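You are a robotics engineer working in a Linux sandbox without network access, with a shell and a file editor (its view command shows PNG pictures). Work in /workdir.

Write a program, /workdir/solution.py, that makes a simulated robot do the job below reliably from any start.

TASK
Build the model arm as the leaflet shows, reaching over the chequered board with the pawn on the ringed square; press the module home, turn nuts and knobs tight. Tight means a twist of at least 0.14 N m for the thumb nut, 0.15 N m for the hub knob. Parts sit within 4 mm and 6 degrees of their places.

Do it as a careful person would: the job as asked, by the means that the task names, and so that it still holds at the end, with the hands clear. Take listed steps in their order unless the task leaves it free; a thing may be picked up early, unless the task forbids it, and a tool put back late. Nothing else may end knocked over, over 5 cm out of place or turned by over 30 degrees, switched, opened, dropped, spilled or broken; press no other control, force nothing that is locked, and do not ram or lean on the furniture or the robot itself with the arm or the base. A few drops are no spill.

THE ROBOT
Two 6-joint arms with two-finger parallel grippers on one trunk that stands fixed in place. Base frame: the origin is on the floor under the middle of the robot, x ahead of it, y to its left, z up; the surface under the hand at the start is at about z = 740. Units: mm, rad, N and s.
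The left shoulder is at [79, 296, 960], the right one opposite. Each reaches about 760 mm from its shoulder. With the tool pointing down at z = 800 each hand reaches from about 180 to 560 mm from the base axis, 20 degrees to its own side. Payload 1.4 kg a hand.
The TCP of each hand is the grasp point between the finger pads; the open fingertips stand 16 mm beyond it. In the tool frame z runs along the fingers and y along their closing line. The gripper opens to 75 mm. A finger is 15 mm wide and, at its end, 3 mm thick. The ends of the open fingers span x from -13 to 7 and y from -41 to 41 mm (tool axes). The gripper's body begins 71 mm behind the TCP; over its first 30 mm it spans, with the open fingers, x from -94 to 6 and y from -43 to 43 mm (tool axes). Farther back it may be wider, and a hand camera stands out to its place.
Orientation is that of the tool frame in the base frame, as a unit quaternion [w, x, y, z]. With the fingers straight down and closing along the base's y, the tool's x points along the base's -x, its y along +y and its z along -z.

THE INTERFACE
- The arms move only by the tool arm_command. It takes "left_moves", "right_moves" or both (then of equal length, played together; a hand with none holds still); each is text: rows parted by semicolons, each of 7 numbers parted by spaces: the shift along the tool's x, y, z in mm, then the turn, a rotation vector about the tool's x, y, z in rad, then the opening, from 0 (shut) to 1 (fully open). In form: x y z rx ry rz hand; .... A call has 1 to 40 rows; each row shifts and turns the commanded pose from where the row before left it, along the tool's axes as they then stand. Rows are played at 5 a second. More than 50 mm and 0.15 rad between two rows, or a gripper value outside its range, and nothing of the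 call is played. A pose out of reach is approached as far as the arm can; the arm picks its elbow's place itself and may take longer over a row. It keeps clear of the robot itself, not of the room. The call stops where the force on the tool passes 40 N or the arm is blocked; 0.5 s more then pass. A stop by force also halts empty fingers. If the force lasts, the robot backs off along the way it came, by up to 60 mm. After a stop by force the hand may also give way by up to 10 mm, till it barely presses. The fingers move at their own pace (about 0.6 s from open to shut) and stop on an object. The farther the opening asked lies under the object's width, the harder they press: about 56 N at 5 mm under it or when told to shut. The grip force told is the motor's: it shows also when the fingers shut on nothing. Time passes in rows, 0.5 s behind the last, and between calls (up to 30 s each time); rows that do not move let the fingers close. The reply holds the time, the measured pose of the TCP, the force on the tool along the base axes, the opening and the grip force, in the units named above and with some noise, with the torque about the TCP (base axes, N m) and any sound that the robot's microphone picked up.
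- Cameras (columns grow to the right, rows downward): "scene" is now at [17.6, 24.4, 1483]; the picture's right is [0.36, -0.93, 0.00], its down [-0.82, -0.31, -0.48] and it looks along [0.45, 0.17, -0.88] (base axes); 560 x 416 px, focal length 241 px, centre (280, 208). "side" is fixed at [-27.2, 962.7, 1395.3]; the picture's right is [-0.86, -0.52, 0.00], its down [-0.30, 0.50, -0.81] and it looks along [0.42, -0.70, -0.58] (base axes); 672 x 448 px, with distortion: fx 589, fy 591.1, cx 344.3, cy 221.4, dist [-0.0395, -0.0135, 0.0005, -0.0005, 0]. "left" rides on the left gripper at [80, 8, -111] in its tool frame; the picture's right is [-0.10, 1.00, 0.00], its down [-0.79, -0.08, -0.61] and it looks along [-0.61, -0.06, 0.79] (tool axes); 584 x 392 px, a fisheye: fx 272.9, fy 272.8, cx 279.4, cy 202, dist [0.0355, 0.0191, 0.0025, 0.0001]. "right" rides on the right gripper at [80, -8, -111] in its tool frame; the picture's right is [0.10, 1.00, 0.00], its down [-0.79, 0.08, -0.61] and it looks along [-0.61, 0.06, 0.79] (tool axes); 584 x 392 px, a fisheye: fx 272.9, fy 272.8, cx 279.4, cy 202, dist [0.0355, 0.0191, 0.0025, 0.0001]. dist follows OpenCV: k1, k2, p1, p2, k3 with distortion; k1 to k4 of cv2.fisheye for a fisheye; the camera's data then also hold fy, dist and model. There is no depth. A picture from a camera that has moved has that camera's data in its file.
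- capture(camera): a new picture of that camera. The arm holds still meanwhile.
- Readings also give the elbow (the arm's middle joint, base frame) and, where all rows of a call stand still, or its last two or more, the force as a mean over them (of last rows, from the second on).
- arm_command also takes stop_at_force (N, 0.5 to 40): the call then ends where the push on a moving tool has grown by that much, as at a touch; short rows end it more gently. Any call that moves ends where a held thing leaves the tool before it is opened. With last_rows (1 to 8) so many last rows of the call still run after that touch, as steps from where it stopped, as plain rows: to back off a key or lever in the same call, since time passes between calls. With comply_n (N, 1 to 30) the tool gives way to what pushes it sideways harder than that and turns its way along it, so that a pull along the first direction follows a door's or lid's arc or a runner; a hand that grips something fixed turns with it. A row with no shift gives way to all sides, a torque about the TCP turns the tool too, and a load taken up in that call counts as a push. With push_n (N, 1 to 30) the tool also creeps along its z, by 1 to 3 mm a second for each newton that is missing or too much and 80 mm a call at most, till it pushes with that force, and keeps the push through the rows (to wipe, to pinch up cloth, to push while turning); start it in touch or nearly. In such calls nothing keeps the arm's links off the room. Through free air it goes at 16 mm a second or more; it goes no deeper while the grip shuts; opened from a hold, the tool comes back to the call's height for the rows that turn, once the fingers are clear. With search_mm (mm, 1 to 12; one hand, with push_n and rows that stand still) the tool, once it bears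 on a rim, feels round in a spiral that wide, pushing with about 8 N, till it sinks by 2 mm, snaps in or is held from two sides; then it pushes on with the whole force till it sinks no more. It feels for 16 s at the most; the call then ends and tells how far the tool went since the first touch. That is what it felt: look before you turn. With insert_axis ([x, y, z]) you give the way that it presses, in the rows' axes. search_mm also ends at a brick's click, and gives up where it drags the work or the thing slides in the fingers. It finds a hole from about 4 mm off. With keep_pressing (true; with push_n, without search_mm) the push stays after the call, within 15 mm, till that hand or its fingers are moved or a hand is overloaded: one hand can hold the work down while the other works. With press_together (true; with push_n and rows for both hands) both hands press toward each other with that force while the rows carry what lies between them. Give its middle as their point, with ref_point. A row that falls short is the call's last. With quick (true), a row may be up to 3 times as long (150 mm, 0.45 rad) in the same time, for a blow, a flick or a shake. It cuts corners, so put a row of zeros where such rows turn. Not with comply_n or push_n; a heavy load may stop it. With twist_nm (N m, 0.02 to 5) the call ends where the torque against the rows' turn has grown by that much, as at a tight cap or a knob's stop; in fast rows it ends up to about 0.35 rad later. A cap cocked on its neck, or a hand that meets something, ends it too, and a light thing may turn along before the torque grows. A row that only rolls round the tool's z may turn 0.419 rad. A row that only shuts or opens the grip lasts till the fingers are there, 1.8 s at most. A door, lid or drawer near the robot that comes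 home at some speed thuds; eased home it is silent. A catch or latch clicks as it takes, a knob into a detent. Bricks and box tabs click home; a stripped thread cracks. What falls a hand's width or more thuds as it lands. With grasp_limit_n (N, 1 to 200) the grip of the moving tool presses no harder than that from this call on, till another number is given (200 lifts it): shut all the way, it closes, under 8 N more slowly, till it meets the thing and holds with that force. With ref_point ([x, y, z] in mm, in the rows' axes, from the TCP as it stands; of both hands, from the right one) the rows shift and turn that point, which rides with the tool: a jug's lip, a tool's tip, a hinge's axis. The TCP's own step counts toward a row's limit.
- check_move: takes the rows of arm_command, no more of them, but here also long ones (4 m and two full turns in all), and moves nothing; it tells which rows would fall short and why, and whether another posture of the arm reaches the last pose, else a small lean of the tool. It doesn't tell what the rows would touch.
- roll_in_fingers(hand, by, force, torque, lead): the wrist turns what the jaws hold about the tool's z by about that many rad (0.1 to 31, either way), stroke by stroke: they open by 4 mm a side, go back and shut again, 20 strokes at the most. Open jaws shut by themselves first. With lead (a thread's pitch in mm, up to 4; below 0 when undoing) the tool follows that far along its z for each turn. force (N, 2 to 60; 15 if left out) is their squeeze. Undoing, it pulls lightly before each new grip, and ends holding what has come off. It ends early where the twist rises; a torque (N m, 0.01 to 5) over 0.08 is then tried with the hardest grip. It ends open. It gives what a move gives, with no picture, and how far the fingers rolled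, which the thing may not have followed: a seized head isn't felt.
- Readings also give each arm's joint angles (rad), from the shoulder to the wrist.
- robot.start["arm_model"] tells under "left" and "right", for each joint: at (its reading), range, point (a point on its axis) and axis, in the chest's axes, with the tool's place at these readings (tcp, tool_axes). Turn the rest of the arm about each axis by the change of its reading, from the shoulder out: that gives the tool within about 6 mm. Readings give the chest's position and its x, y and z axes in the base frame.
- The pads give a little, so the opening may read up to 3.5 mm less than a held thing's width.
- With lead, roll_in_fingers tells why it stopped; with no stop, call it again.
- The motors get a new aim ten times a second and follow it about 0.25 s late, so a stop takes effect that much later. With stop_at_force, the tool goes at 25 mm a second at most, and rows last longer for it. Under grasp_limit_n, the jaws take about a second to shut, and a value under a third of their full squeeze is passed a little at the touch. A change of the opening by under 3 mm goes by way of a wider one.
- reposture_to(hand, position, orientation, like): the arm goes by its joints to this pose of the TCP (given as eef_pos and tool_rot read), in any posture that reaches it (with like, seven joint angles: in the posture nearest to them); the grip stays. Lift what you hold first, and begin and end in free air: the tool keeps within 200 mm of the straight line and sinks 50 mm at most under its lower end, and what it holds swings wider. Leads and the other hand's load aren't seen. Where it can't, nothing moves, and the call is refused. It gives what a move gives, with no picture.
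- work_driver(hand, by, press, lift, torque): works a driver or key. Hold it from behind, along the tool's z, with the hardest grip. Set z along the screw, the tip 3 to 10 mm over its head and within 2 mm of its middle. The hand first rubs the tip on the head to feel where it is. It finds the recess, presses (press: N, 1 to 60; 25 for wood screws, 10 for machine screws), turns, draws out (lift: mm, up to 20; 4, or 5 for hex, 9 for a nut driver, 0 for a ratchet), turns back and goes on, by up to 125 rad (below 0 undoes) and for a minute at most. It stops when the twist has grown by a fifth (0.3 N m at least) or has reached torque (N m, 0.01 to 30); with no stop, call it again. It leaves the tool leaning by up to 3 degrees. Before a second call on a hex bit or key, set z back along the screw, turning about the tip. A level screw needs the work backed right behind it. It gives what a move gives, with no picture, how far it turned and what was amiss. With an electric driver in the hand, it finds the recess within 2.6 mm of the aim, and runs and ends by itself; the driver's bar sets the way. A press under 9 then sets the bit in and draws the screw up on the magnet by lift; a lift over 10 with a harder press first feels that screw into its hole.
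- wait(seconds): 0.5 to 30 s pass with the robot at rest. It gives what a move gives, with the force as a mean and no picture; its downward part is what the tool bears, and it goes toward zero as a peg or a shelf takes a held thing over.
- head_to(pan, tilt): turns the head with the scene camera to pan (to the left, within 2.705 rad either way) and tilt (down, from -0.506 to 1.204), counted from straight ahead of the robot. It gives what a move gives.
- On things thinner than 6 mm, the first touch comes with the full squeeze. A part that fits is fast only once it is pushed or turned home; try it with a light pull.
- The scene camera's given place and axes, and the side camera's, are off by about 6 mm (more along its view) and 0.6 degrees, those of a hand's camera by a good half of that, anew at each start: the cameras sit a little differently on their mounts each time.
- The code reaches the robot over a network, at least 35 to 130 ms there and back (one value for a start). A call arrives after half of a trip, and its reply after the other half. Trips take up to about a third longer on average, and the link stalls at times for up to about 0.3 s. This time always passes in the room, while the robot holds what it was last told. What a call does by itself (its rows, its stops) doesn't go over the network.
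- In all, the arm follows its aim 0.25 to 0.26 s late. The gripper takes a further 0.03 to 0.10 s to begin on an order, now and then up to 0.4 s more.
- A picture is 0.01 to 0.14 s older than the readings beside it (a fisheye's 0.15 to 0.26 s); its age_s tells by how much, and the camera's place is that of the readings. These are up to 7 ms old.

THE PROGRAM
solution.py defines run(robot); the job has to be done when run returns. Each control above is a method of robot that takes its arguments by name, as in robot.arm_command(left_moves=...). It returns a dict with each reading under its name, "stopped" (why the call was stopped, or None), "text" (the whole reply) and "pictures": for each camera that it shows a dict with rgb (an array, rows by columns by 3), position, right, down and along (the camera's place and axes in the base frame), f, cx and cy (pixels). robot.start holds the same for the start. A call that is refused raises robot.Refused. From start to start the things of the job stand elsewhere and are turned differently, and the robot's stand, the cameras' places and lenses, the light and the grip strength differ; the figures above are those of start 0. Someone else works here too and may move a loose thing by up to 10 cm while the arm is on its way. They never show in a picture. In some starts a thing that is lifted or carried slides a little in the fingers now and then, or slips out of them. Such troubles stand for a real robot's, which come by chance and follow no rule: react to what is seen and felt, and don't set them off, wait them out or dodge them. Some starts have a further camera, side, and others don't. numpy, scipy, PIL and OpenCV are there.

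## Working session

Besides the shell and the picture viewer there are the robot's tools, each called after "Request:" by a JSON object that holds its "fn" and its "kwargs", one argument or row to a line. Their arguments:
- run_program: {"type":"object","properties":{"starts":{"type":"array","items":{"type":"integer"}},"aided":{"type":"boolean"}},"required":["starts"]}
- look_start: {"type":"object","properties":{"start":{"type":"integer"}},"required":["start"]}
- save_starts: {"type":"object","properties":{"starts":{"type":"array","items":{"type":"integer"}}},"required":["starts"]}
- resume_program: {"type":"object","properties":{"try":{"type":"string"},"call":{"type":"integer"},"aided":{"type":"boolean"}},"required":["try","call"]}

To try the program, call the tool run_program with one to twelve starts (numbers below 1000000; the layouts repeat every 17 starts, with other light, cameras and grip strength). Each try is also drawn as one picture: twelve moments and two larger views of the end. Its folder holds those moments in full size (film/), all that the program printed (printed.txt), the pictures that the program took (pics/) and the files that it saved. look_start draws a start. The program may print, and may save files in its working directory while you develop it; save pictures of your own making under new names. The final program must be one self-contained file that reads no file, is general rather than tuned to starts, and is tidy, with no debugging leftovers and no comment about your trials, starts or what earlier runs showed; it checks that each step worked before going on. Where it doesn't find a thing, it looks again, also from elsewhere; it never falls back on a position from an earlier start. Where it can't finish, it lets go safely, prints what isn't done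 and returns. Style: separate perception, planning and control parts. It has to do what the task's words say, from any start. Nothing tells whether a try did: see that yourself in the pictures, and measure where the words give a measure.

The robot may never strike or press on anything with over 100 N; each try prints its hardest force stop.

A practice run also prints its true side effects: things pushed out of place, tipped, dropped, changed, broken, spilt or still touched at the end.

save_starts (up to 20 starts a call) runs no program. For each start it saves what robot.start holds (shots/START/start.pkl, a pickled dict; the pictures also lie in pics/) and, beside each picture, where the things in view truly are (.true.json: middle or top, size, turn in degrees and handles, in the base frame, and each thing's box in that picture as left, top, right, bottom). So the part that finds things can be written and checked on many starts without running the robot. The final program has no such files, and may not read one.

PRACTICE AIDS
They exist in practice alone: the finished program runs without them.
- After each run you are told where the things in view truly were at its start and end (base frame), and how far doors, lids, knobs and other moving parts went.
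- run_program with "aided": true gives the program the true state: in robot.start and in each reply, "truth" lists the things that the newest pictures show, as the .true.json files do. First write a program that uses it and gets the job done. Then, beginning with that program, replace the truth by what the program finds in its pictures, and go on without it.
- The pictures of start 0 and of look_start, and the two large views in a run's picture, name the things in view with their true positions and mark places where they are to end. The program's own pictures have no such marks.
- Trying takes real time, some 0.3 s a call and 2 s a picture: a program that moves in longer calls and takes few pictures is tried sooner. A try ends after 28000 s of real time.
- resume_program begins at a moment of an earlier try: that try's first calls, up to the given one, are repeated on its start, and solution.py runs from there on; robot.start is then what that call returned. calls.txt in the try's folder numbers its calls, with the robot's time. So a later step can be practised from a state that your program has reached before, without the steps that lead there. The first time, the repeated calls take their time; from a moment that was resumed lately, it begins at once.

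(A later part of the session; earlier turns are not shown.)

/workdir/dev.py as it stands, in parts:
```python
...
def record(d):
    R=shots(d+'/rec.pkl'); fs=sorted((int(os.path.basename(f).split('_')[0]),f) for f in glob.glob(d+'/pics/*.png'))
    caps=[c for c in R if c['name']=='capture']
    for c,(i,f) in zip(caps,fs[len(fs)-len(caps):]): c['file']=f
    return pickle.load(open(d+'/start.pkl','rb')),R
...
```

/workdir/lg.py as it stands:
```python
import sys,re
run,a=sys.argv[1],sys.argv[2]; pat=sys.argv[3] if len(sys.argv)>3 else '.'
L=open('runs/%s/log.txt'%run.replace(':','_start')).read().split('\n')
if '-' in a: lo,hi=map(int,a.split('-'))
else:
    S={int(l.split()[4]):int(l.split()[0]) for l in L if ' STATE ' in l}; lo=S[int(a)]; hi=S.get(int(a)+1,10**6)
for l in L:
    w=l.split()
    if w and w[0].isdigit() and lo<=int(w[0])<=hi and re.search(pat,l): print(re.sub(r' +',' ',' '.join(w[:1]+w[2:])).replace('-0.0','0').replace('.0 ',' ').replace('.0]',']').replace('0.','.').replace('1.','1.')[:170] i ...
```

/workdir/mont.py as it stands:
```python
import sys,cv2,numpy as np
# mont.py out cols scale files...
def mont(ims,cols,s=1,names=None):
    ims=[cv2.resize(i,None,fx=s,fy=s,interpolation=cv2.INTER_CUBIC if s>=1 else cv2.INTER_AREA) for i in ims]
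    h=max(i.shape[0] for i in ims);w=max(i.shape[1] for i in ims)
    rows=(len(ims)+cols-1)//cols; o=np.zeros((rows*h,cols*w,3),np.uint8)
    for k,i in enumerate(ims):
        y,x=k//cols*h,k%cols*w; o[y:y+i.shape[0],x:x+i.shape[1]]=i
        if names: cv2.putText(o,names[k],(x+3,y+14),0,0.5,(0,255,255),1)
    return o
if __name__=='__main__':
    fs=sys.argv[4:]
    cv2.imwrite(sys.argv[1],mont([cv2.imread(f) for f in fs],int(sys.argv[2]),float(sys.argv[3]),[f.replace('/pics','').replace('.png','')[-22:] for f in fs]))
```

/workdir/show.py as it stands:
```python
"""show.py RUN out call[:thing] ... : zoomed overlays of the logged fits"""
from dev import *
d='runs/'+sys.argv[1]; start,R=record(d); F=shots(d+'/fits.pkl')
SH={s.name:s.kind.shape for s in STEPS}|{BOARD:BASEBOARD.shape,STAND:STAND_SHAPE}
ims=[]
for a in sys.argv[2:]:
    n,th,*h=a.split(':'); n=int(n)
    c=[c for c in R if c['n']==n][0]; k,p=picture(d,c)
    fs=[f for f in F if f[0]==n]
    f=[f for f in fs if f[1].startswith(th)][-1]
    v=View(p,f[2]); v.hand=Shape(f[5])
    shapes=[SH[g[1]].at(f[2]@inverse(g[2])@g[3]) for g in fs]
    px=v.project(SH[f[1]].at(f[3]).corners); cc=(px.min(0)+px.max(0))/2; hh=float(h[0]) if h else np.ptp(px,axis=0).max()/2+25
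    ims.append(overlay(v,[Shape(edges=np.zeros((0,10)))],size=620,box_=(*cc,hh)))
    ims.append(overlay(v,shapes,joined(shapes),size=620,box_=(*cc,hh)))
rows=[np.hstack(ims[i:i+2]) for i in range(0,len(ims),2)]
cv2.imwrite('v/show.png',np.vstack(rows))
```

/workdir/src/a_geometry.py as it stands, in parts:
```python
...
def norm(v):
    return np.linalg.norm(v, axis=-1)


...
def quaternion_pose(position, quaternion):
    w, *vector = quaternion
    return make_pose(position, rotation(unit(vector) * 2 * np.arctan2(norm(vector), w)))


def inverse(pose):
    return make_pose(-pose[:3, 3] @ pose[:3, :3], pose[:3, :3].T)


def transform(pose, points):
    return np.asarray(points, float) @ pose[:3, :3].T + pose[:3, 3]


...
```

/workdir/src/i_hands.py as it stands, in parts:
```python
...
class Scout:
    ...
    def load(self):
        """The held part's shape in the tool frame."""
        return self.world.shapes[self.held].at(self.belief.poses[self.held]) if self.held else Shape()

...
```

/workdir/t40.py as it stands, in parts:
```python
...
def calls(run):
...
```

```bash
cd /workdir; cut -d' ' -f3- runs/017_start1/log.txt | cut -c1-150 | tail -n +6 | tr '\n' ';'
```

```text
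0.586 20.1 T -0.08 [-0.4 0.5 -1.0] [-1.0];1.838 20.5 T 0.0 [0.3 0.3 -2.0] [-1.0];1.656 20.5 T 0.19 [-0.1 1.0 -2.5] [-1.0];1.463 20.5 T 0.26 [-0.8 1.6 -2.6] [-1.0];1.271 20.5 T 0.22 [-0.4 1.0 -2.9] [-1.0];1.091 20.5 T 0.37 [-0.4 0.9 -3.1] [-1.0];0.913 20.5 T 0.36 [0.1 1.0 -3.3] [-1.0];0.745 20.5 T 0.49 [0.1 0.9 -3.5] [-1.0];0.560 20.9 T 0.54 [1.2 1.0 -3.8] [-1.0];0.363 20.1 T 0.28 [-0.5 1.0 -3.7] [-1.0];0.201 19.4 T 0.3 [1.0 0.7 -4.1] [-1.0];0.054 19.4 T 0.65 [1.1 0.3 -4.2] [-1.0];1.662 20.1 T -0.07 [0.5 -0.5 -2.2] [-1.0];1.510 19.8 T 0.26 [-0.5 -0.8 -2.4] [-1.0];1.335 20.1 T 0.54 [-0.6 -0.1 -2.8] [-1.0];1.140 20.9 T 0.41 [0.2 1.7 -2.8] [-1.0];0.929 20.1 T 0.25 [-0.1 0.7 -3.0] [-1.0];0.752 19.4 T 0.34 [1.2 1.7 -3.3] [-1.0];0.621 19.4 T 0.68 [0.7 1.6 -3.5] [-1.0];0.440 19.8 T 0.82 [2.2 1.7 -3.6] [-1.0];0.246 20.5 T 0.54 [0.2 0.8 -3.8] [-1.0];0.051 20.5 T 0.38 [-0.7 0.3 -4.0] [-1.0];-0.154 19.8 T 0.15 [1.1 0.4 -3.8] [-1.0];1.712 20.5 T 0.05 [0.6 -0.5 -2.2] [-1.0];1.553 20.5 T 0.47 [-0.6 1.3 -2.7] [-1.0];1.335 20.1 T 0.12 [-0.8 1.4 -2.9] [-1.0];1.175 19.4 T 0.43 [0.3 2.8 -3.2] [-1.0];1.009 20.1 T 0.67 [0.7 3.3 -3.4] [-1.0];0.808 20.9 T 0.43 [0.2 1.2 -3.6] [-1.0];0.599 20.1 T 0.16 [-0.6 1.0 -3.7] [-1.0];0.447 19.4 T 0.49 [0.8 1.4 -3.7] [-1.0];0.295 20.1 T 0.72 [2.6 1.3 -3.9] [-1.0];0.093 20.9 T 0.5 [0.5 0.8 -4.1] [-1.0];-0.101 20.1 T 0.32 [0.5 0.7 -4.1] [-1.0];
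```

```bash
cd /workdir; python - <<'E'
s=open('show.py').read()
s=s.replace("size=620","size=330").replace("rows=[np.hstack(ims[i:i+2])","rows=[np.vstack(ims[i:i+2])").replace("np.vstack(rows))","np.hstack(rows))")
open('show.py','w').write(s)
E
python show.py 014_start9 "160:first:45" "168:first:70" "181:first:70" "185:first:70" 2>&1 | tail -1; python lg.py 014:9 155-168 | cut -c1-120
```

```text
ValueError: not enough values to unpack (expected 1, got 0)
155 feel r0 [-2.6 .3 .3 0 .6 -.2] .4
159 see baseboard .92/.92 n650 s2 [-1.2 -.7 -.1 -.1 .1 -0]
159 see clamp bar .78/.79 n128 s4 [.5 -.2 1.2 -.1 -.2 .2]
159 misfit True [.7 .7 .3 .2]
159 truth clamp bar err [.5 .4 .3 .2] in board [-89.4 47.1 59] yaw -180 tilt 0 board [493, 36] -88
159 STATE 159 6
159 == first thumb nut [('left', (.1), (0, 0, 'y', 21, 5, 0, 0, .0), 0)]
161 see baseboard .00/.00 n0 s0 [0 0 0 0 0 0]
161 see first thumb nut .76/.75 n83 s3 [6.4 2.1 0 .3 .1 -.1]
163 descend [1.2 1.3 10.4 -.1 -.1 0] .5
164 descend [-2.7 .8 -.6 -.2 1 0] -.3
165 shut 19.2 21 [-2.6 .6 -.4 -.2 1.1 0]
168 see baseboard .68/.69 n531 s9 [2 -.8 1.2 -.2 .1 .1]
168 see first thumb nut .59/.62 n52 s3 [-0 -1.4 -1 -1 -.1 -.3] [-0 -2.4 -.1 -3 .2 0]
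```

View /workdir/v/show.png

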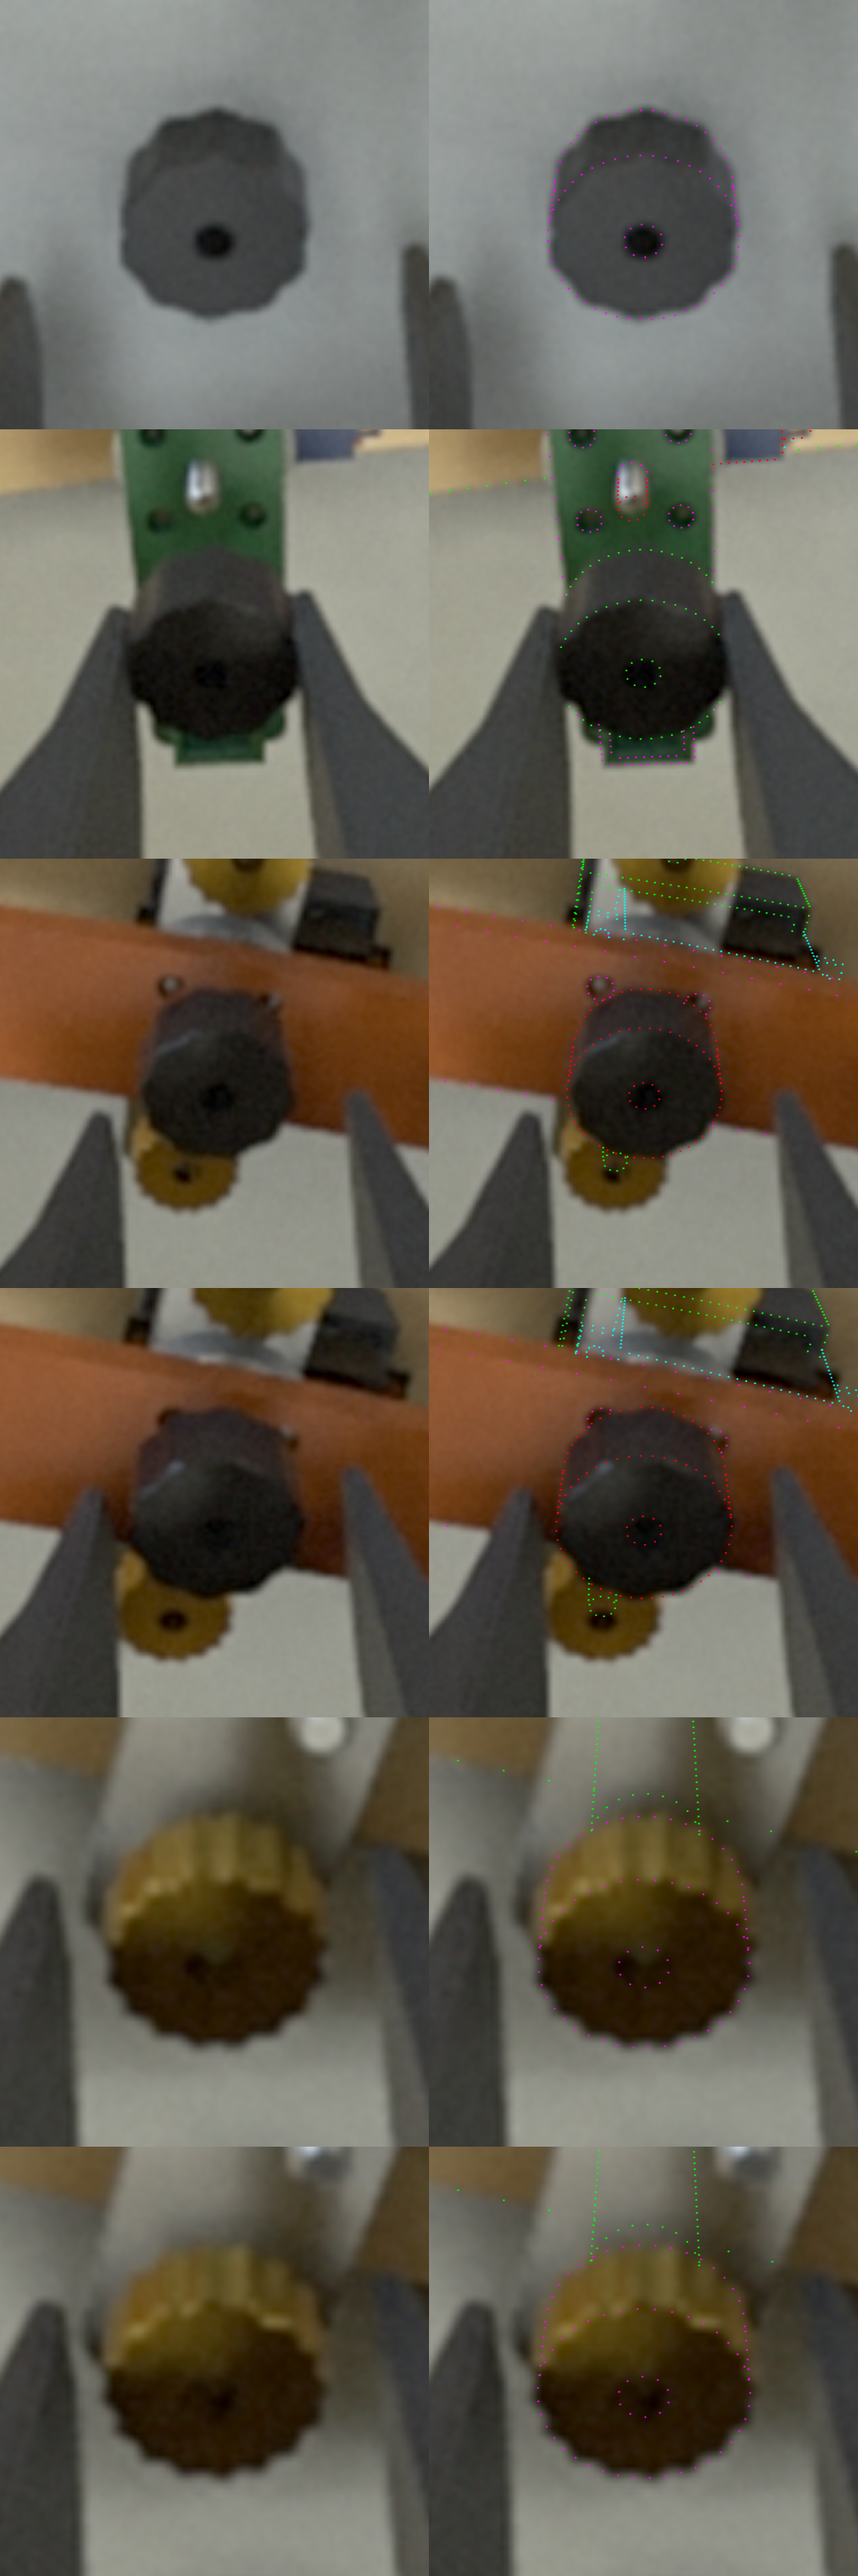

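```bash
cd /workdir; sed -i '2a if os.path.exists("v/show.png"): os.remove("v/show.png")' show.py; python show.py 014_start9 "161:first:45" "168:first:70" "181:first:70" "185:first:70" 2>&1 | tail -1
```

```text
(no output)
```

View /workdir/v/show.png

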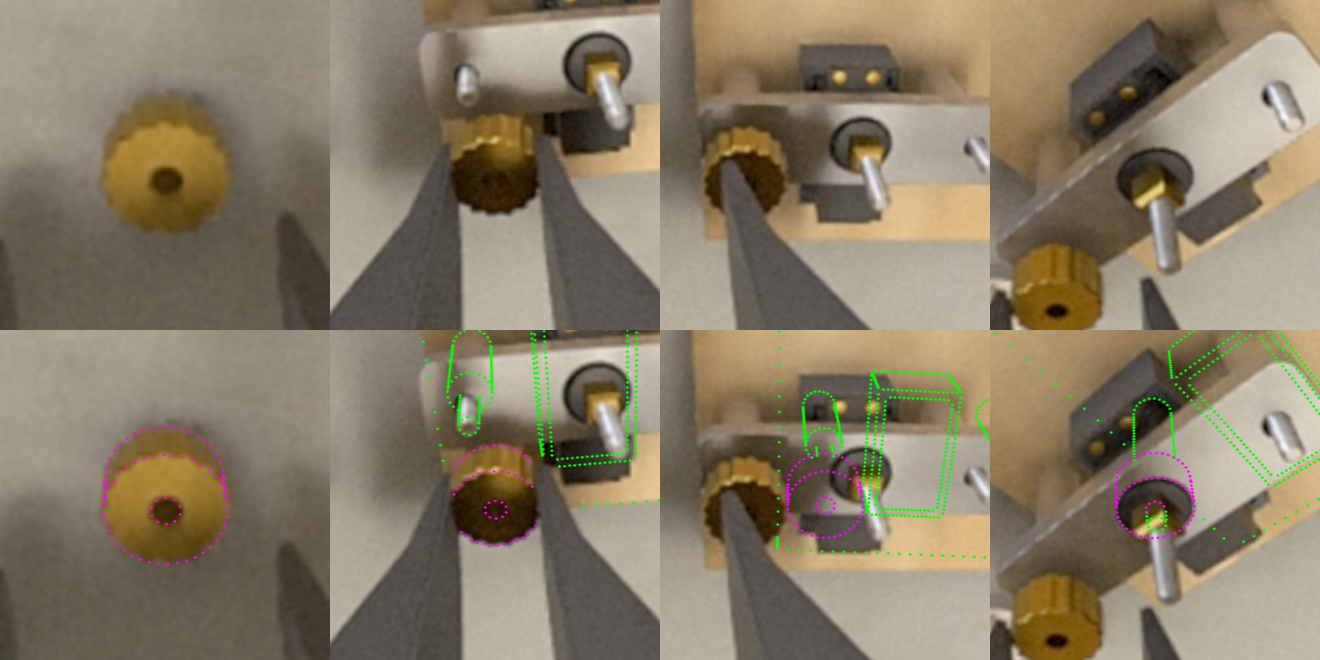

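```bash
cd /workdir; python lg.py 014:9 178-200 'see|UPSET' | cut -c1-130; python - <<'E'
from dev import *
s,R=record('runs/014_start9'); o=np.array(R[172]['reply']['left_eef_pos'])
for c in R[172:181]: r=c['reply']; print(c['n'],np.array(r['left_eef_pos'])-o,r['left_force'],[(t['centre'],t['yaw']) for t in r['truth'] if 'cheq' in t['name']],r['left_joint angles'][5:], len(c['kw'].get('left_moves','').split(';')))
E
```

```text
181 see baseboard .25/.34 n616 s9 [.9 -.6 -1.9 -0 -.2 .1] [9.4 -6.9 .6 -.1 .1 -.1]
181 see first thumb nut .43/.48 n83 s7 [1.9 -1.2 12.9 -.1 0 -0] [-5.2 -.5 -2.4 4.1 -13.3 0]
185 see baseboard .26/.28 n255 s3 [-0 1.4 -.1 .1 0 .1]
185 see first thumb nut .71/.73 n49 s6 [0 .6 -12.9 -.5 -1.2 -0]
193 see baseboard .26/.25 n293 s2 [-.7 -1.1 0 -.1 .1 -.1]
193 see first thumb nut .70/.70 n49 s5 [1.4 1.7 -.8 -1 -.3 -0]
173 [0. 0. 0.] [-0.5, 0.7, 4.7] [([493.0, 36.0, 777.0], -88.0)] [1.593, 1.92] 2
174 [1.7 0.8 0.4] [-3.5, 0.5, 1.5] [([493.0, 36.0, 777.0], -88.0)] [1.595, 1.916] 7
175 [2.2 0.6 0.8] [-4.0, 0.1, -0.3] [([493.0, 36.0, 777.0], -88.0)] [1.595, 1.916] 7
176 [ 5.3 -0.5 -1. ] [-7.8, 2.2, -2.4] [([493.0, 36.0, 777.0], -88.0)] [1.597, 1.92] 7
177 [-0.8  2.  -9.9] [8.1, -2.2, 2.4] [([493.0, 36.0, 777.0], -88.0)] [1.595, 1.92] 2
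178 [ 2.   2.4 -5.7] [10.5, -1.5, 1.6] [([493.0, 36.0, 777.0], -88.0)] [1.593, 1.918] 2
179 [ 0.9  2.7 -9.9] [4.5, -0.9, 0.9] [([493.0, 36.0, 777.0], -88.0)] [1.595, 1.918] 1
180 [42.7 -7.2 45.6] [-12.1, 2.6, -3.5] [([493.0, 36.0, 777.0], -88.0)] [1.595, 1.916] 6Traceback (most recent call last):
  File "<stdin>", line 3, in <module>
KeyError: 'left_eef_pos'
```

```bash
cd /workdir; python - <<'E'
from dev import *
s,R=record('runs/014_start9')
for c in R[176:180]: print(c['n'],c['kw'],c['reply']['left_joint angles'],c['reply']['t'],c['reply']['left_eef_pos'])
p=R[180]['reply']['pictures']['left']; print(p['position'],p.get('age_s')); print(R[167]['reply']['pictures']['left']['position'],R[166]['reply']['left_eef_pos'])
E
```

```text
177 {'left_moves': '-0.44763 0.39826 2.14092 0.00578 0.00447 -0.00039 0.00000; -0.45736 0.41045 2.13656 0.00578 0.00447 -0.00039 0.00000'} [0.262, 1.121, 0.0, 0.696, 1.237, 1.595, 1.92] 282.2 [577.4, 122.8, 834.1]
178 {'left_moves': '-0.35127 0.89681 0.82945 -0.00711 -0.00260 -0.00048 0.00000; -0.34953 0.89072 0.83672 -0.00711 -0.00260 -0.00048 0.00000'} [0.258, 1.119, 0.0, 0.684, 1.241, 1.593, 1.918] 283.2 [580.2, 123.2, 838.3]
179 {'left_moves': '0.00000 0.00000 0.00000 0.00000 0.00000 0.00000 0.44000'} [0.26, 1.124, 0.0, 0.693, 1.236, 1.595, 1.918] 284.2 [579.1, 123.5, 834.1]
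180 {'left_moves': '-0.29610 -0.83827 -5.21297 0.00044 -0.00018 -0.00003 0.44000; -0.59399 -1.68119 -10.42509 0.00089 -0.00035 -0.00007 0.44000; -0.59754 -1.69048 -10.42338 0.00089 -0.00035 -0.00007 0.44000; -0.30055 -0.84989 -5.21083 0.00044 -0.00018 -0.00003 0.44000; -0.12057 -0.34088 -2.08416 0.00018 -0.00007 -0.00001 0.44000; 0.00000 0.00000 0.00000 0.00000 -0.00000 -0.00000 0.44000'} [0.258, 1.124, 0.0, 0.517, 1.211, 1.595, 1.916] 285.9 [620.9, 113.6, 889.6]
[588.4  38.9 999.3] 0.249
[563.1  54.2 959. ] [573.7, 133.3, 848.1]
```

```bash
cd /workdir; cat > t46.py <<'E'
from dev import *
for run in sys.argv[1:]:
  for d in sorted(glob.glob('runs/%s_start*'%run),key=lambda s:int(s.split('start')[1])):
    start,R=record(d); last=start; X=[]
    M={s:transform(inverse(quaternion_pose(start[s+'_eef_pos'],start[s+'_tool_rot'])),start['pictures'][s]['position']) for s in SIDES}
    for c in R:
        if c['name']=='capture':
            (s,p),=c['reply']['pictures'].items()
            if s in SIDES: X.append((c['n'],s=='left',last[s+'_joint angles'][3],norm(transform(quaternion_pose(last[s+'_eef_pos'],last[s+'_tool_rot']),M[s])-p['position'])))
        else: last=c['reply']
    X=np.array(X); o=''
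    for lo,hi in ((0,.6),(.6,.8),(.8,1),(1,1.3),(1.3,3)):
        m=(X[:,2]>lo)&(X[:,2]<=hi); o+=' | %2d %.1f %.1f'%(m.sum(),np.median(X[m,3]),X[m,3].max()) if m.any() else ' |           '
    print(d[-2:],o,[(int(x[0]),'RL'[int(x[1])],float(x[2]),round(x[3])) for x in X[X[:,3]>2]][:5])
print(c['reply'].keys() if c['name']=='capture' else [c['reply'].keys() for c in R if c['name']=='capture'][0])
E
python t46.py 014
```

```text
t0  |  1 1.1 1.1 |  8 0.3 0.9 |  4 0.4 0.8 | 10 0.6 1.7 | 22 1.0 2.0 [(101, 'L', 1.983, 2)]
t1  |  1 0.6 0.6 | 10 0.6 1.4 |  5 0.9 1.4 | 24 0.8 1.5 | 72 0.8 1.7 []
t2  | 11 1.1 1.7 | 65 1.0 2.3 | 23 1.3 2.8 | 21 0.7 2.2 | 38 0.8 2.0 [(270, 'L', 0.684, 2), (404, 'L', 0.812, 3), (663, 'L', 0.679, 2), (766, 'L', 1.1, 2), (804, 'L', 1.086, 2)]
t3  |  1 0.4 0.4 | 16 0.6 2.0 | 49 1.0 2.5 | 26 1.1 2.1 | 51 0.9 2.9 [(231, 'L', 1.36, 3), (299, 'L', 1.553, 3), (468, 'L', 0.967, 2), (679, 'L', 0.923, 2), (684, 'L', 0.908, 2)]
t4  |  2 0.6 0.7 | 12 1.0 1.6 | 11 0.8 1.7 | 22 1.3 1.8 | 25 0.7 2.2 [(74, 'L', 1.988, 2)]
t6  |  3 1.4 2.4 | 18 1.0 2.3 | 36 1.3 1.9 | 26 0.8 2.0 | 47 1.7 2.3 [(91, 'L', 2.007, 2), (100, 'L', 1.979, 2), (115, 'L', 2.0, 2), (367, 'L', 1.59, 2), (467, 'L', 1.513, 2)]
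t7  |  4 0.9 1.3 | 25 0.6 1.4 | 20 1.2 1.7 | 37 1.2 2.7 | 27 0.6 2.1 [(283, 'L', 1.522, 2), (306, 'L', 1.278, 3), (580, 'L', 1.166, 2)]
t8  | 15 0.7 1.5 | 58 0.8 1.6 | 42 0.7 2.1 | 29 0.8 1.7 | 76 0.6 1.6 [(931, 'L', 0.846, 2)]
t9  | 17 1.6 3.1 | 19 0.9 1.8 | 12 0.7 1.5 | 36 0.8 1.9 | 54 0.6 1.4 [(185, 'L', 0.49, 3), (193, 'L', 0.557, 2), (214, 'L', 0.6, 3), (383, 'L', 0.571, 2), (400, 'L', 0.541, 3)]
10  |  6 1.0 1.8 | 27 0.8 1.8 | 31 1.3 1.9 | 321 1.1 2.8 | 26 0.7 1.6 [(104, 'L', 1.161, 2), (1203, 'L', 1.058, 3), (1603, 'L', 1.066, 2), (1908, 'L', 1.07, 2), (2462, 'R', 1.117, 2)]
11  |  7 0.6 1.6 | 22 0.7 2.2 | 16 0.6 1.0 | 31 0.6 1.8 | 70 0.6 1.7 [(470, 'L', 0.627, 2)]
12  |            |  9 0.7 2.1 |  5 0.8 2.3 |  8 0.6 1.2 | 20 0.5 2.0 [(134, 'L', 0.833, 2), (143, 'L', 0.777, 2)]
dict_keys(['stopped', 'text', 'taken', 'truth', 'pictures'])
```

```bash
cd /workdir; cat > t47.py <<'E'
from t40 import *
C=[c for c in calls('014_start9') if c['s']=='left']
for c in C:
    if 170<c['n']<200 or 305<c['n']<311: print(c['n'],c['tag'][:7],len(c['P'])-1,c['Q'][-1][1:],'lag',(c['Q'][-1]-c['q']),c['F'].round(1))
print(pickle.load(open('runs/014_start9/start.pkl','rb'))['arm_model']['left']['range'])
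E
python t47.py | sed 's/  */ /g'
```

```text
171 line 2 [1.1 0.69 1.25 1.6 1.92] lag [-0. -0.01 0.03 -0.02 0. -0. ] [-2. -0.2 -0.4 -0.1 0. 0. ]
172 line 2 [1.09 0.7 1.24 1.6 1.92] lag [-0. -0.01 0.01 -0. 0. -0. ] [ 5.7 -1.8 0.2 0. 0. 0. ]
173 feelr0. 2 [1.1 0.72 1.22 1.6 1.92] lag [-0. -0.01 0.03 -0.03 0. -0. ] [-0.5 0.7 4.7 0.1 0. 0.1]
174 feelr1. 7 [1.11 0.69 1.25 1.6 1.91] lag [-0. -0.01 0.03 -0.02 0.01 -0. ] [-3.5 0.5 1.5 0. 0. 0. ]
175 feelr2. 7 [1.13 0.66 1.26 1.6 1.92] lag [-0. 0. 0.01 -0.01 0.01 0. ] [-4. 0.1 -0.3 -0. -0. -0. ]
176 feelr3. 7 [1.13 0.65 1.27 1.6 1.92] lag [-0. -0. 0.01 0.01 0. -0. ] [-7.8 2.2 -2.4 -0.1 -0.2 -0. ]
177 feelr0. 2 [1.1 0.74 1.2 1.6 1.92] lag [-0. -0.02 0.03 -0.03 0. -0. ] [ 8.1 -2.2 2.4 0.1 0.1 0. ]
178 2 [1.11 0.71 1.23 1.6 1.92] lag [ 0. -0. 0.02 -0.01 0. -0. ] [10.5 -1.5 1.6 0.1 0.1 0.1]
179 1 [1.11 0.71 1.23 1.6 1.92] lag [ 0. -0.01 0.03 -0.01 0. 0. ] [ 4.5 -0.9 0.9 -0. 0. -0. ]
180 6 [1.14 0.52 1.39 1.6 1.91] lag [-0. 0.02 -0.01 0.18 0. -0. ] [-12.1 2.6 -3.5 -0.2 -0.8 0. ]
182 TEXT 10 [ nan nan nan 1.86 1.28] lag [ 0.08 nan nan nan 0.26 -0.62] [-6.8 1.6 -0.5 0. -0.1 -0. ]
183 TEXT 2 [0.99 0.84 1.05 1.61 1.9 ] lag [-0. -0.01 0.02 -0.04 0. -0. ] [ 8.5 -2.9 1.2 0. 0.1 0. ]
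184 TEXT 9 [1.18 0.46 1.3 1.85 1.29] lag [-0. 0.04 -0.05 0.1 -0. -0. ] [ 0.3 1.6 -0.4 -0.2 -0.3 0. ]
186 TEXT 2 [1.19 0.52 1.28 1.85 1.28] lag [-0. 0.03 -0.02 0.04 0. -0. ] [-6. 1.9 -0.9 -0.1 -0.2 0. ]
187 TEXT 2 [1.18 0.57 1.24 1.84 1.29] lag [-0. 0.02 0.02 0.01 -0.01 0. ] [ 2.7 -1.6 5.5 -0. 0. -0.1]
188 TEXT 2 [1.18 0.6 1.22 1.84 1.29] lag [-0. 0.05 -0.01 0.01 -0.01 -0. ] [ 6.2 -1.8 4.7 -0. 0. -0. ]
189 TEXT 2 [1.19 0.59 1.22 1.83 1.29] lag [-0. 0.05 -0. 0.01 -0.01 -0. ] [-7.9 3.4 2.4 0. -0.1 -0. ]
190 TEXT 2 [1.19 0.6 1.21 1.84 1.29] lag [-0. 0.04 0.01 0.01 -0. 0. ] [ 5.8 -2.1 3.5 -0. 0. 0. ]
191 TEXT 5 [0.97 0.85 1.06 1.84 1.29] lag [-0. 0.01 0.01 -0.02 -0. 0. ] [ 8.2 -3.1 0.8 -0. 0.1 0. ]
192 TEXT 4 [1.19 0.46 1.31 1.84 1.29] lag [-0. 0.09 -0.09 0.07 -0. 0. ] [-8.4 2.4 -1.2 0. -0.1 -0. ]
194 TEXT 2 [1.23 0.45 1.31 1.84 1.29] lag [-0. 0.06 -0.07 0.1 0. -0. ] [ 2.5 -0.2 0.2 -0. 0. -0.1]
195 TEXT 2 [1.2 0.54 1.26 1.85 1.28] lag [-0. 0.03 -0.02 0.04 0. -0.01] [-6.2 3.2 -1.5 -0.1 -0. -0. ]
196 TEXT 2 [1.19 0.57 1.23 1.84 1.28] lag [-0. 0.02 0.01 0.02 0. -0.01] [ 7.6 -2.9 0.4 0. 0. -0. ]
197 TEXT 2 [1.18 0.61 1.21 1.84 1.28] lag [-0. 0.01 0.02 0.01 -0. -0.01] [ 5.2 -2.2 0.4 -0. 0. 0. ]
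198 TEXT 1 [1.18 0.61 1.21 1.84 1.28] lag [-0. 0.02 0.01 0.02 0. -0.01] [-2.7 1. 0. -0.1 -0.1 -0. ]
199 TEXT 13 [ 1.05 0.85 0.93 1.44 -0.45] lag [-0. 0.04 -0.02 0.02 -0.01 -0. ] [-3.1 0.7 -0.8 0. -0.1 0. ]
306 TEXT 1 [1.06 0.83 0.83 1.57 0.06] lag [-0. -0. 0.01 -0.03 0. -0. ] [-3.1 1.4 -0.5 0. -0.1 0. ]
307 TEXT 14 [1.21 0.51 1.27 1.83 1.28] lag [-0. 0.02 0.04 0.05 0. 0.01] [-11. 5.3 4.8 -0.2 -0.7 0. ]
308 TEXT 1 [1.21 0.51 1.27 1.83 1.28] lag [-0. 0.01 -0.06 0.05 -0.01 0.03] [ 7.1 -2.5 1.8 -0. -0.1 0. ]
309 TEXT 1 [1.2 0.57 1.22 1.84 1.25] lag [ 0. 0.02 -0.02 0.01 0. -0. ] [ 6.3 -2.1 0.3 0. 0.1 -0. ]
310 TEXT 2 [1.01 0.83 1.08 1.85 1.25] lag [-0. -0. 0.02 -0.03 0. -0.01] [ 8.9 -3.3 1.1 -0. 0.1 0. ]
[[-2.58309, 3.01942], [-1.53589, 2.05949], [0.0, 0.0], [0.03491, 3.05433], [-1.53589, 1.53589], [0.03491, 3.10669], [-2.05949, 2.05949]]
```

```bash
cd /workdir; python - <<'E'
from dev import *
s,R=record('runs/014_start9'); r=R[179]['reply']; print(r['right_eef_pos'],r['left_elbow'],r['left_tool_rot'], R[178]['reply']['left_tool_rot'])
i,d=pickle.load(open('runs/014_start9/state_159.pkl','rb')); w=d['world']; print(w.scenery.solids[0] if hasattr(w.scenery,'solids') else 0); print(d['belief'].errors['left'][:18]/DEG, d['belief'].errors['left'][18:27])
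E
ls runs/014_start9/film
```

```text
[299.1, -466.2, 934.5] [309.9, 234.0, 1073.8] [-0.078, 0.731, -0.667, 0.122] [-0.032, 0.737, -0.675, 0.035]
[[ 858.24  187.78 1007.98]
 [ 723.16  188.47  742.36]
 [ 721.14 -233.53  742.29]
 [ 856.22 -234.21 1007.92]
 [ 855.57  187.8  1009.34]
 [ 720.49  188.48  743.72]
 [ 718.47 -233.51  743.65]
 [ 853.55 -234.2  1009.28]]
[-0.08 -0.25 -0.    5.74 -0.94 -2.76  0.    0.08 -0.04  0.48  0.2  -0.   -0.08 -0.04 -0.01 -0.01 -0.06 -0.03] [ 22.82   1.61 -11.65   0.01  -0.01   0.     0.     0.    -6.71]
00_0s.png
01_34s.png
02_105s.png
03_164s.png
04_259s.png
05_357s.png
06_546s.png
07_754s.png
08_932s.png
09_1101s.png
10_1372s.png
11_1592s.png
```

View /workdir/runs/014_start9/film.png

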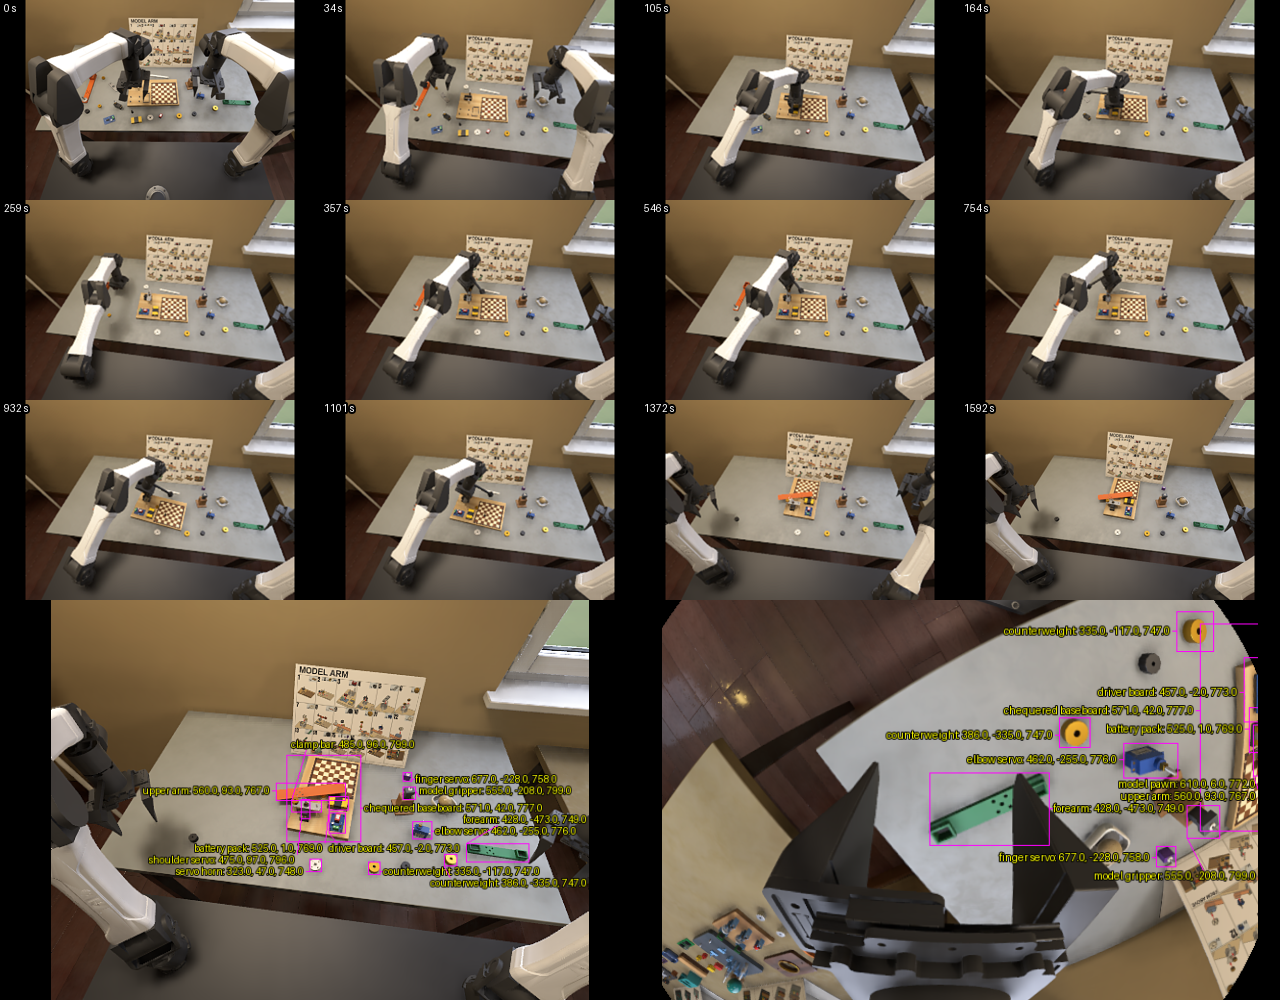

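```bash
cd /workdir; cat > t47.py <<'E'
from t40 import *
for n in (0,1,2,3,4,6,7,8,9,11,12):
    C=[c for c in calls('014_start%d'%n) if np.isfinite(c['Q'][-1]).all()]
    f=sorted(glob.glob('runs/014_start%d/state_*'%n),key=lambda s:int(s.split('_')[-1][:-4]))[5]; e=pickle.load(open(f,'rb'))[1]['belief'].errors['left']
    L=[c for c in C if c['s']=='left']
    print(n,'off %.1f'%(e[3]/DEG),'max %.2f'%max(c['q'][3] for c in L),[(c['n'],c['s'][0],*c['Q'][-1][[2,3,5]].round(2).tolist(),round(float(c['Q'][-1][3]-c['q'][3]),2)) for c in C if abs(c['Q'][-1][3]-c['q'][3])>.075 and not c['bad']][:5])
    if n==9: print([(c['n'],*c['q'][[1,2,3,5]].round(2).tolist(),round(float(c['Q'][-1][3]-c['q'][3]),2)) for c in L if c['Q'][-1][3]>1.3][:14])
E
python t47.py
```

```text
0 off 1.5 max 1.37 [(193, 'l', 0.83, 1.14, -0.21, -0.15), (216, 'l', 0.72, 1.13, -0.4, -0.08), (217, 'l', 0.72, 1.12, -0.4, -0.09)]
1 off 1.5 max 1.46 []
2 off -2.3 max 1.49 [(520, 'l', 0.42, 1.57, 1.77, 0.08), (542, 'l', 0.79, 1.36, 1.76, 0.08), (708, 'l', 0.82, 1.1, -0.55, -0.09), (718, 'l', 0.77, 1.12, -0.54, -0.09)]
3 off -3.0 max 1.54 [(382, 'l', 2.14, -0.01, 0.41, -0.08), (583, 'l', 1.04, 1.35, -0.79, -0.08), (605, 'l', 1.05, 1.34, -0.81, -0.09), (608, 'l', 1.04, 1.35, -0.82, -0.08), (615, 'l', 1.04, 1.35, -0.83, -0.08)]
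4 off 0.3 max 1.51 []
6 off 1.9 max 1.47 []
7 off 0.8 max 1.42 [(114, 'l', 1.39, 0.97, -0.82, -0.11), (983, 'l', 0.34, 1.41, 0.94, 0.15), (984, 'l', 0.49, 1.32, 0.94, 0.12), (985, 'l', 0.51, 1.31, 0.94, 0.12), (986, 'l', 0.48, 1.33, 0.94, 0.14)]
8 off 0.3 max 1.39 [(170, 'l', 1.01, 0.81, 0.37, 0.1), (171, 'l', 1.02, 0.82, 0.44, 0.09), (172, 'l', 1.03, 0.81, 0.4, 0.1), (193, 'l', 1.01, 0.82, 0.38, 0.09), (194, 'l', 1.02, 0.82, 0.45, 0.09)]
9 off 5.7 max 1.33 [(180, 'l', 0.52, 1.39, 1.91, 0.18), (184, 'l', 0.46, 1.3, 1.29, 0.1), (194, 'l', 0.45, 1.31, 1.29, 0.1), (303, 'l', 0.55, 1.24, 1.28, 0.09), (311, 'l', 0.46, 1.3, 1.29, 0.08)]
[(1, 0.38, 1.59, 1.32, 0.0, -0.0), (32, 0.38, 1.59, 1.31, 0.0, 0.0), (137, 1.06, 0.64, 1.3, -1.06, 0.02), (180, 1.12, 0.52, 1.21, 1.92, 0.18), (192, 1.09, 0.55, 1.24, 1.29, 0.07), (194, 1.16, 0.52, 1.22, 1.29, 0.1), (311, 1.12, 0.54, 1.23, 1.3, 0.08), (313, 1.16, 0.55, 1.22, 1.29, 0.09), (314, 1.15, 0.58, 1.2, 1.29, 0.11), (569, 0.91, 0.96, 1.33, 1.99, -0.0), (630, 0.96, 0.58, 1.28, -0.98, 0.12), (633, 0.96, 0.62, 1.3, -0.98, 0.12)]
11 off -0.8 max 1.49 [(236, 'l', 1.31, 0.78, 0.21, 0.08), (486, 'l', 0.74, 1.3, 1.59, -0.08), (494, 'l', 0.74, 1.31, -1.58, -0.08), (497, 'l', 0.74, 1.31, -1.58, -0.08), (498, 'l', 0.74, 1.31, -1.58, -0.08)]
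12 off -3.4 max 1.40 [(205, 'l', 1.65, 0.92, -0.16, -0.08), (206, 'l', 1.65, 0.91, -0.16, -0.09)]
```

```bash
cd /workdir; ls; wc -l src/*.py; cat devrun.py
```

```text
__pycache__
calib.py
dev.py
devrun.py
errs.py
exp.py
fake.py
fin.py
fl.py
lg.py
lib0.py
mont.py
pics
rec.py
runs
shots
show.py
solution.py
src
start0
t1.py
t10.py
t11.py
t12.py
t13.py
t14.py
t15.py
t16.py
t17.py
t18.py
t19.py
t2.py
t20.py
t21.py
t22.py
t23.py
t24.py
t25.py
t26.py
t27.py
t28.py
t29.py
t3.py
t30.py
t31.py
t32.py
t33.py
t34.py
t35.py
t4.py
t40.py
t41.py
t42.py
t43.py
t44.py
t45.py
t46.py
t47.py
t5.py
t6.py
t7.py
t8.py
t9.py
up.py
v
   125 src/a_geometry.py
   232 src/b_shapes.py
    32 src/c_hand.py
   177 src/c_kit.py
   209 src/d_vision.py
   191 src/d_x_finding.py
   166 src/e_belief.py
   134 src/e_world.py
   108 src/f_kinematics.py
   261 src/g_planning.py
   149 src/h_arms.py
   131 src/i_hands.py
   326 src/j_builder.py
  2241 total
from dev import *
import traceback
def go(b,R,first=0,last=99):
    out=[]
    for i,step in list(enumerate(STEPS))[first:last]:
        save_state(b,i); t0=R.last['t']
        try: b.mount(step); out.append('%d:%.0f'%(i,R.last['t']-t0))
        except Setback as e:
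            out.append('%d FAIL %s'%(i,e)); log('FAIL',step.name,e)
            try: b.recover(step)
            except Setback as e: log('FAIL recover',e); break
            if i>3: break
        except Exception:
            log(traceback.format_exc()); out.append('%d CRASH'%i); break
    else:
        save_state(b,min(last,len(STEPS)))
    print(' '.join(out))
    try: b.park()
    except Exception as e: log('park',e)
def number(): return int(os.getcwd().split('start')[-1])
```

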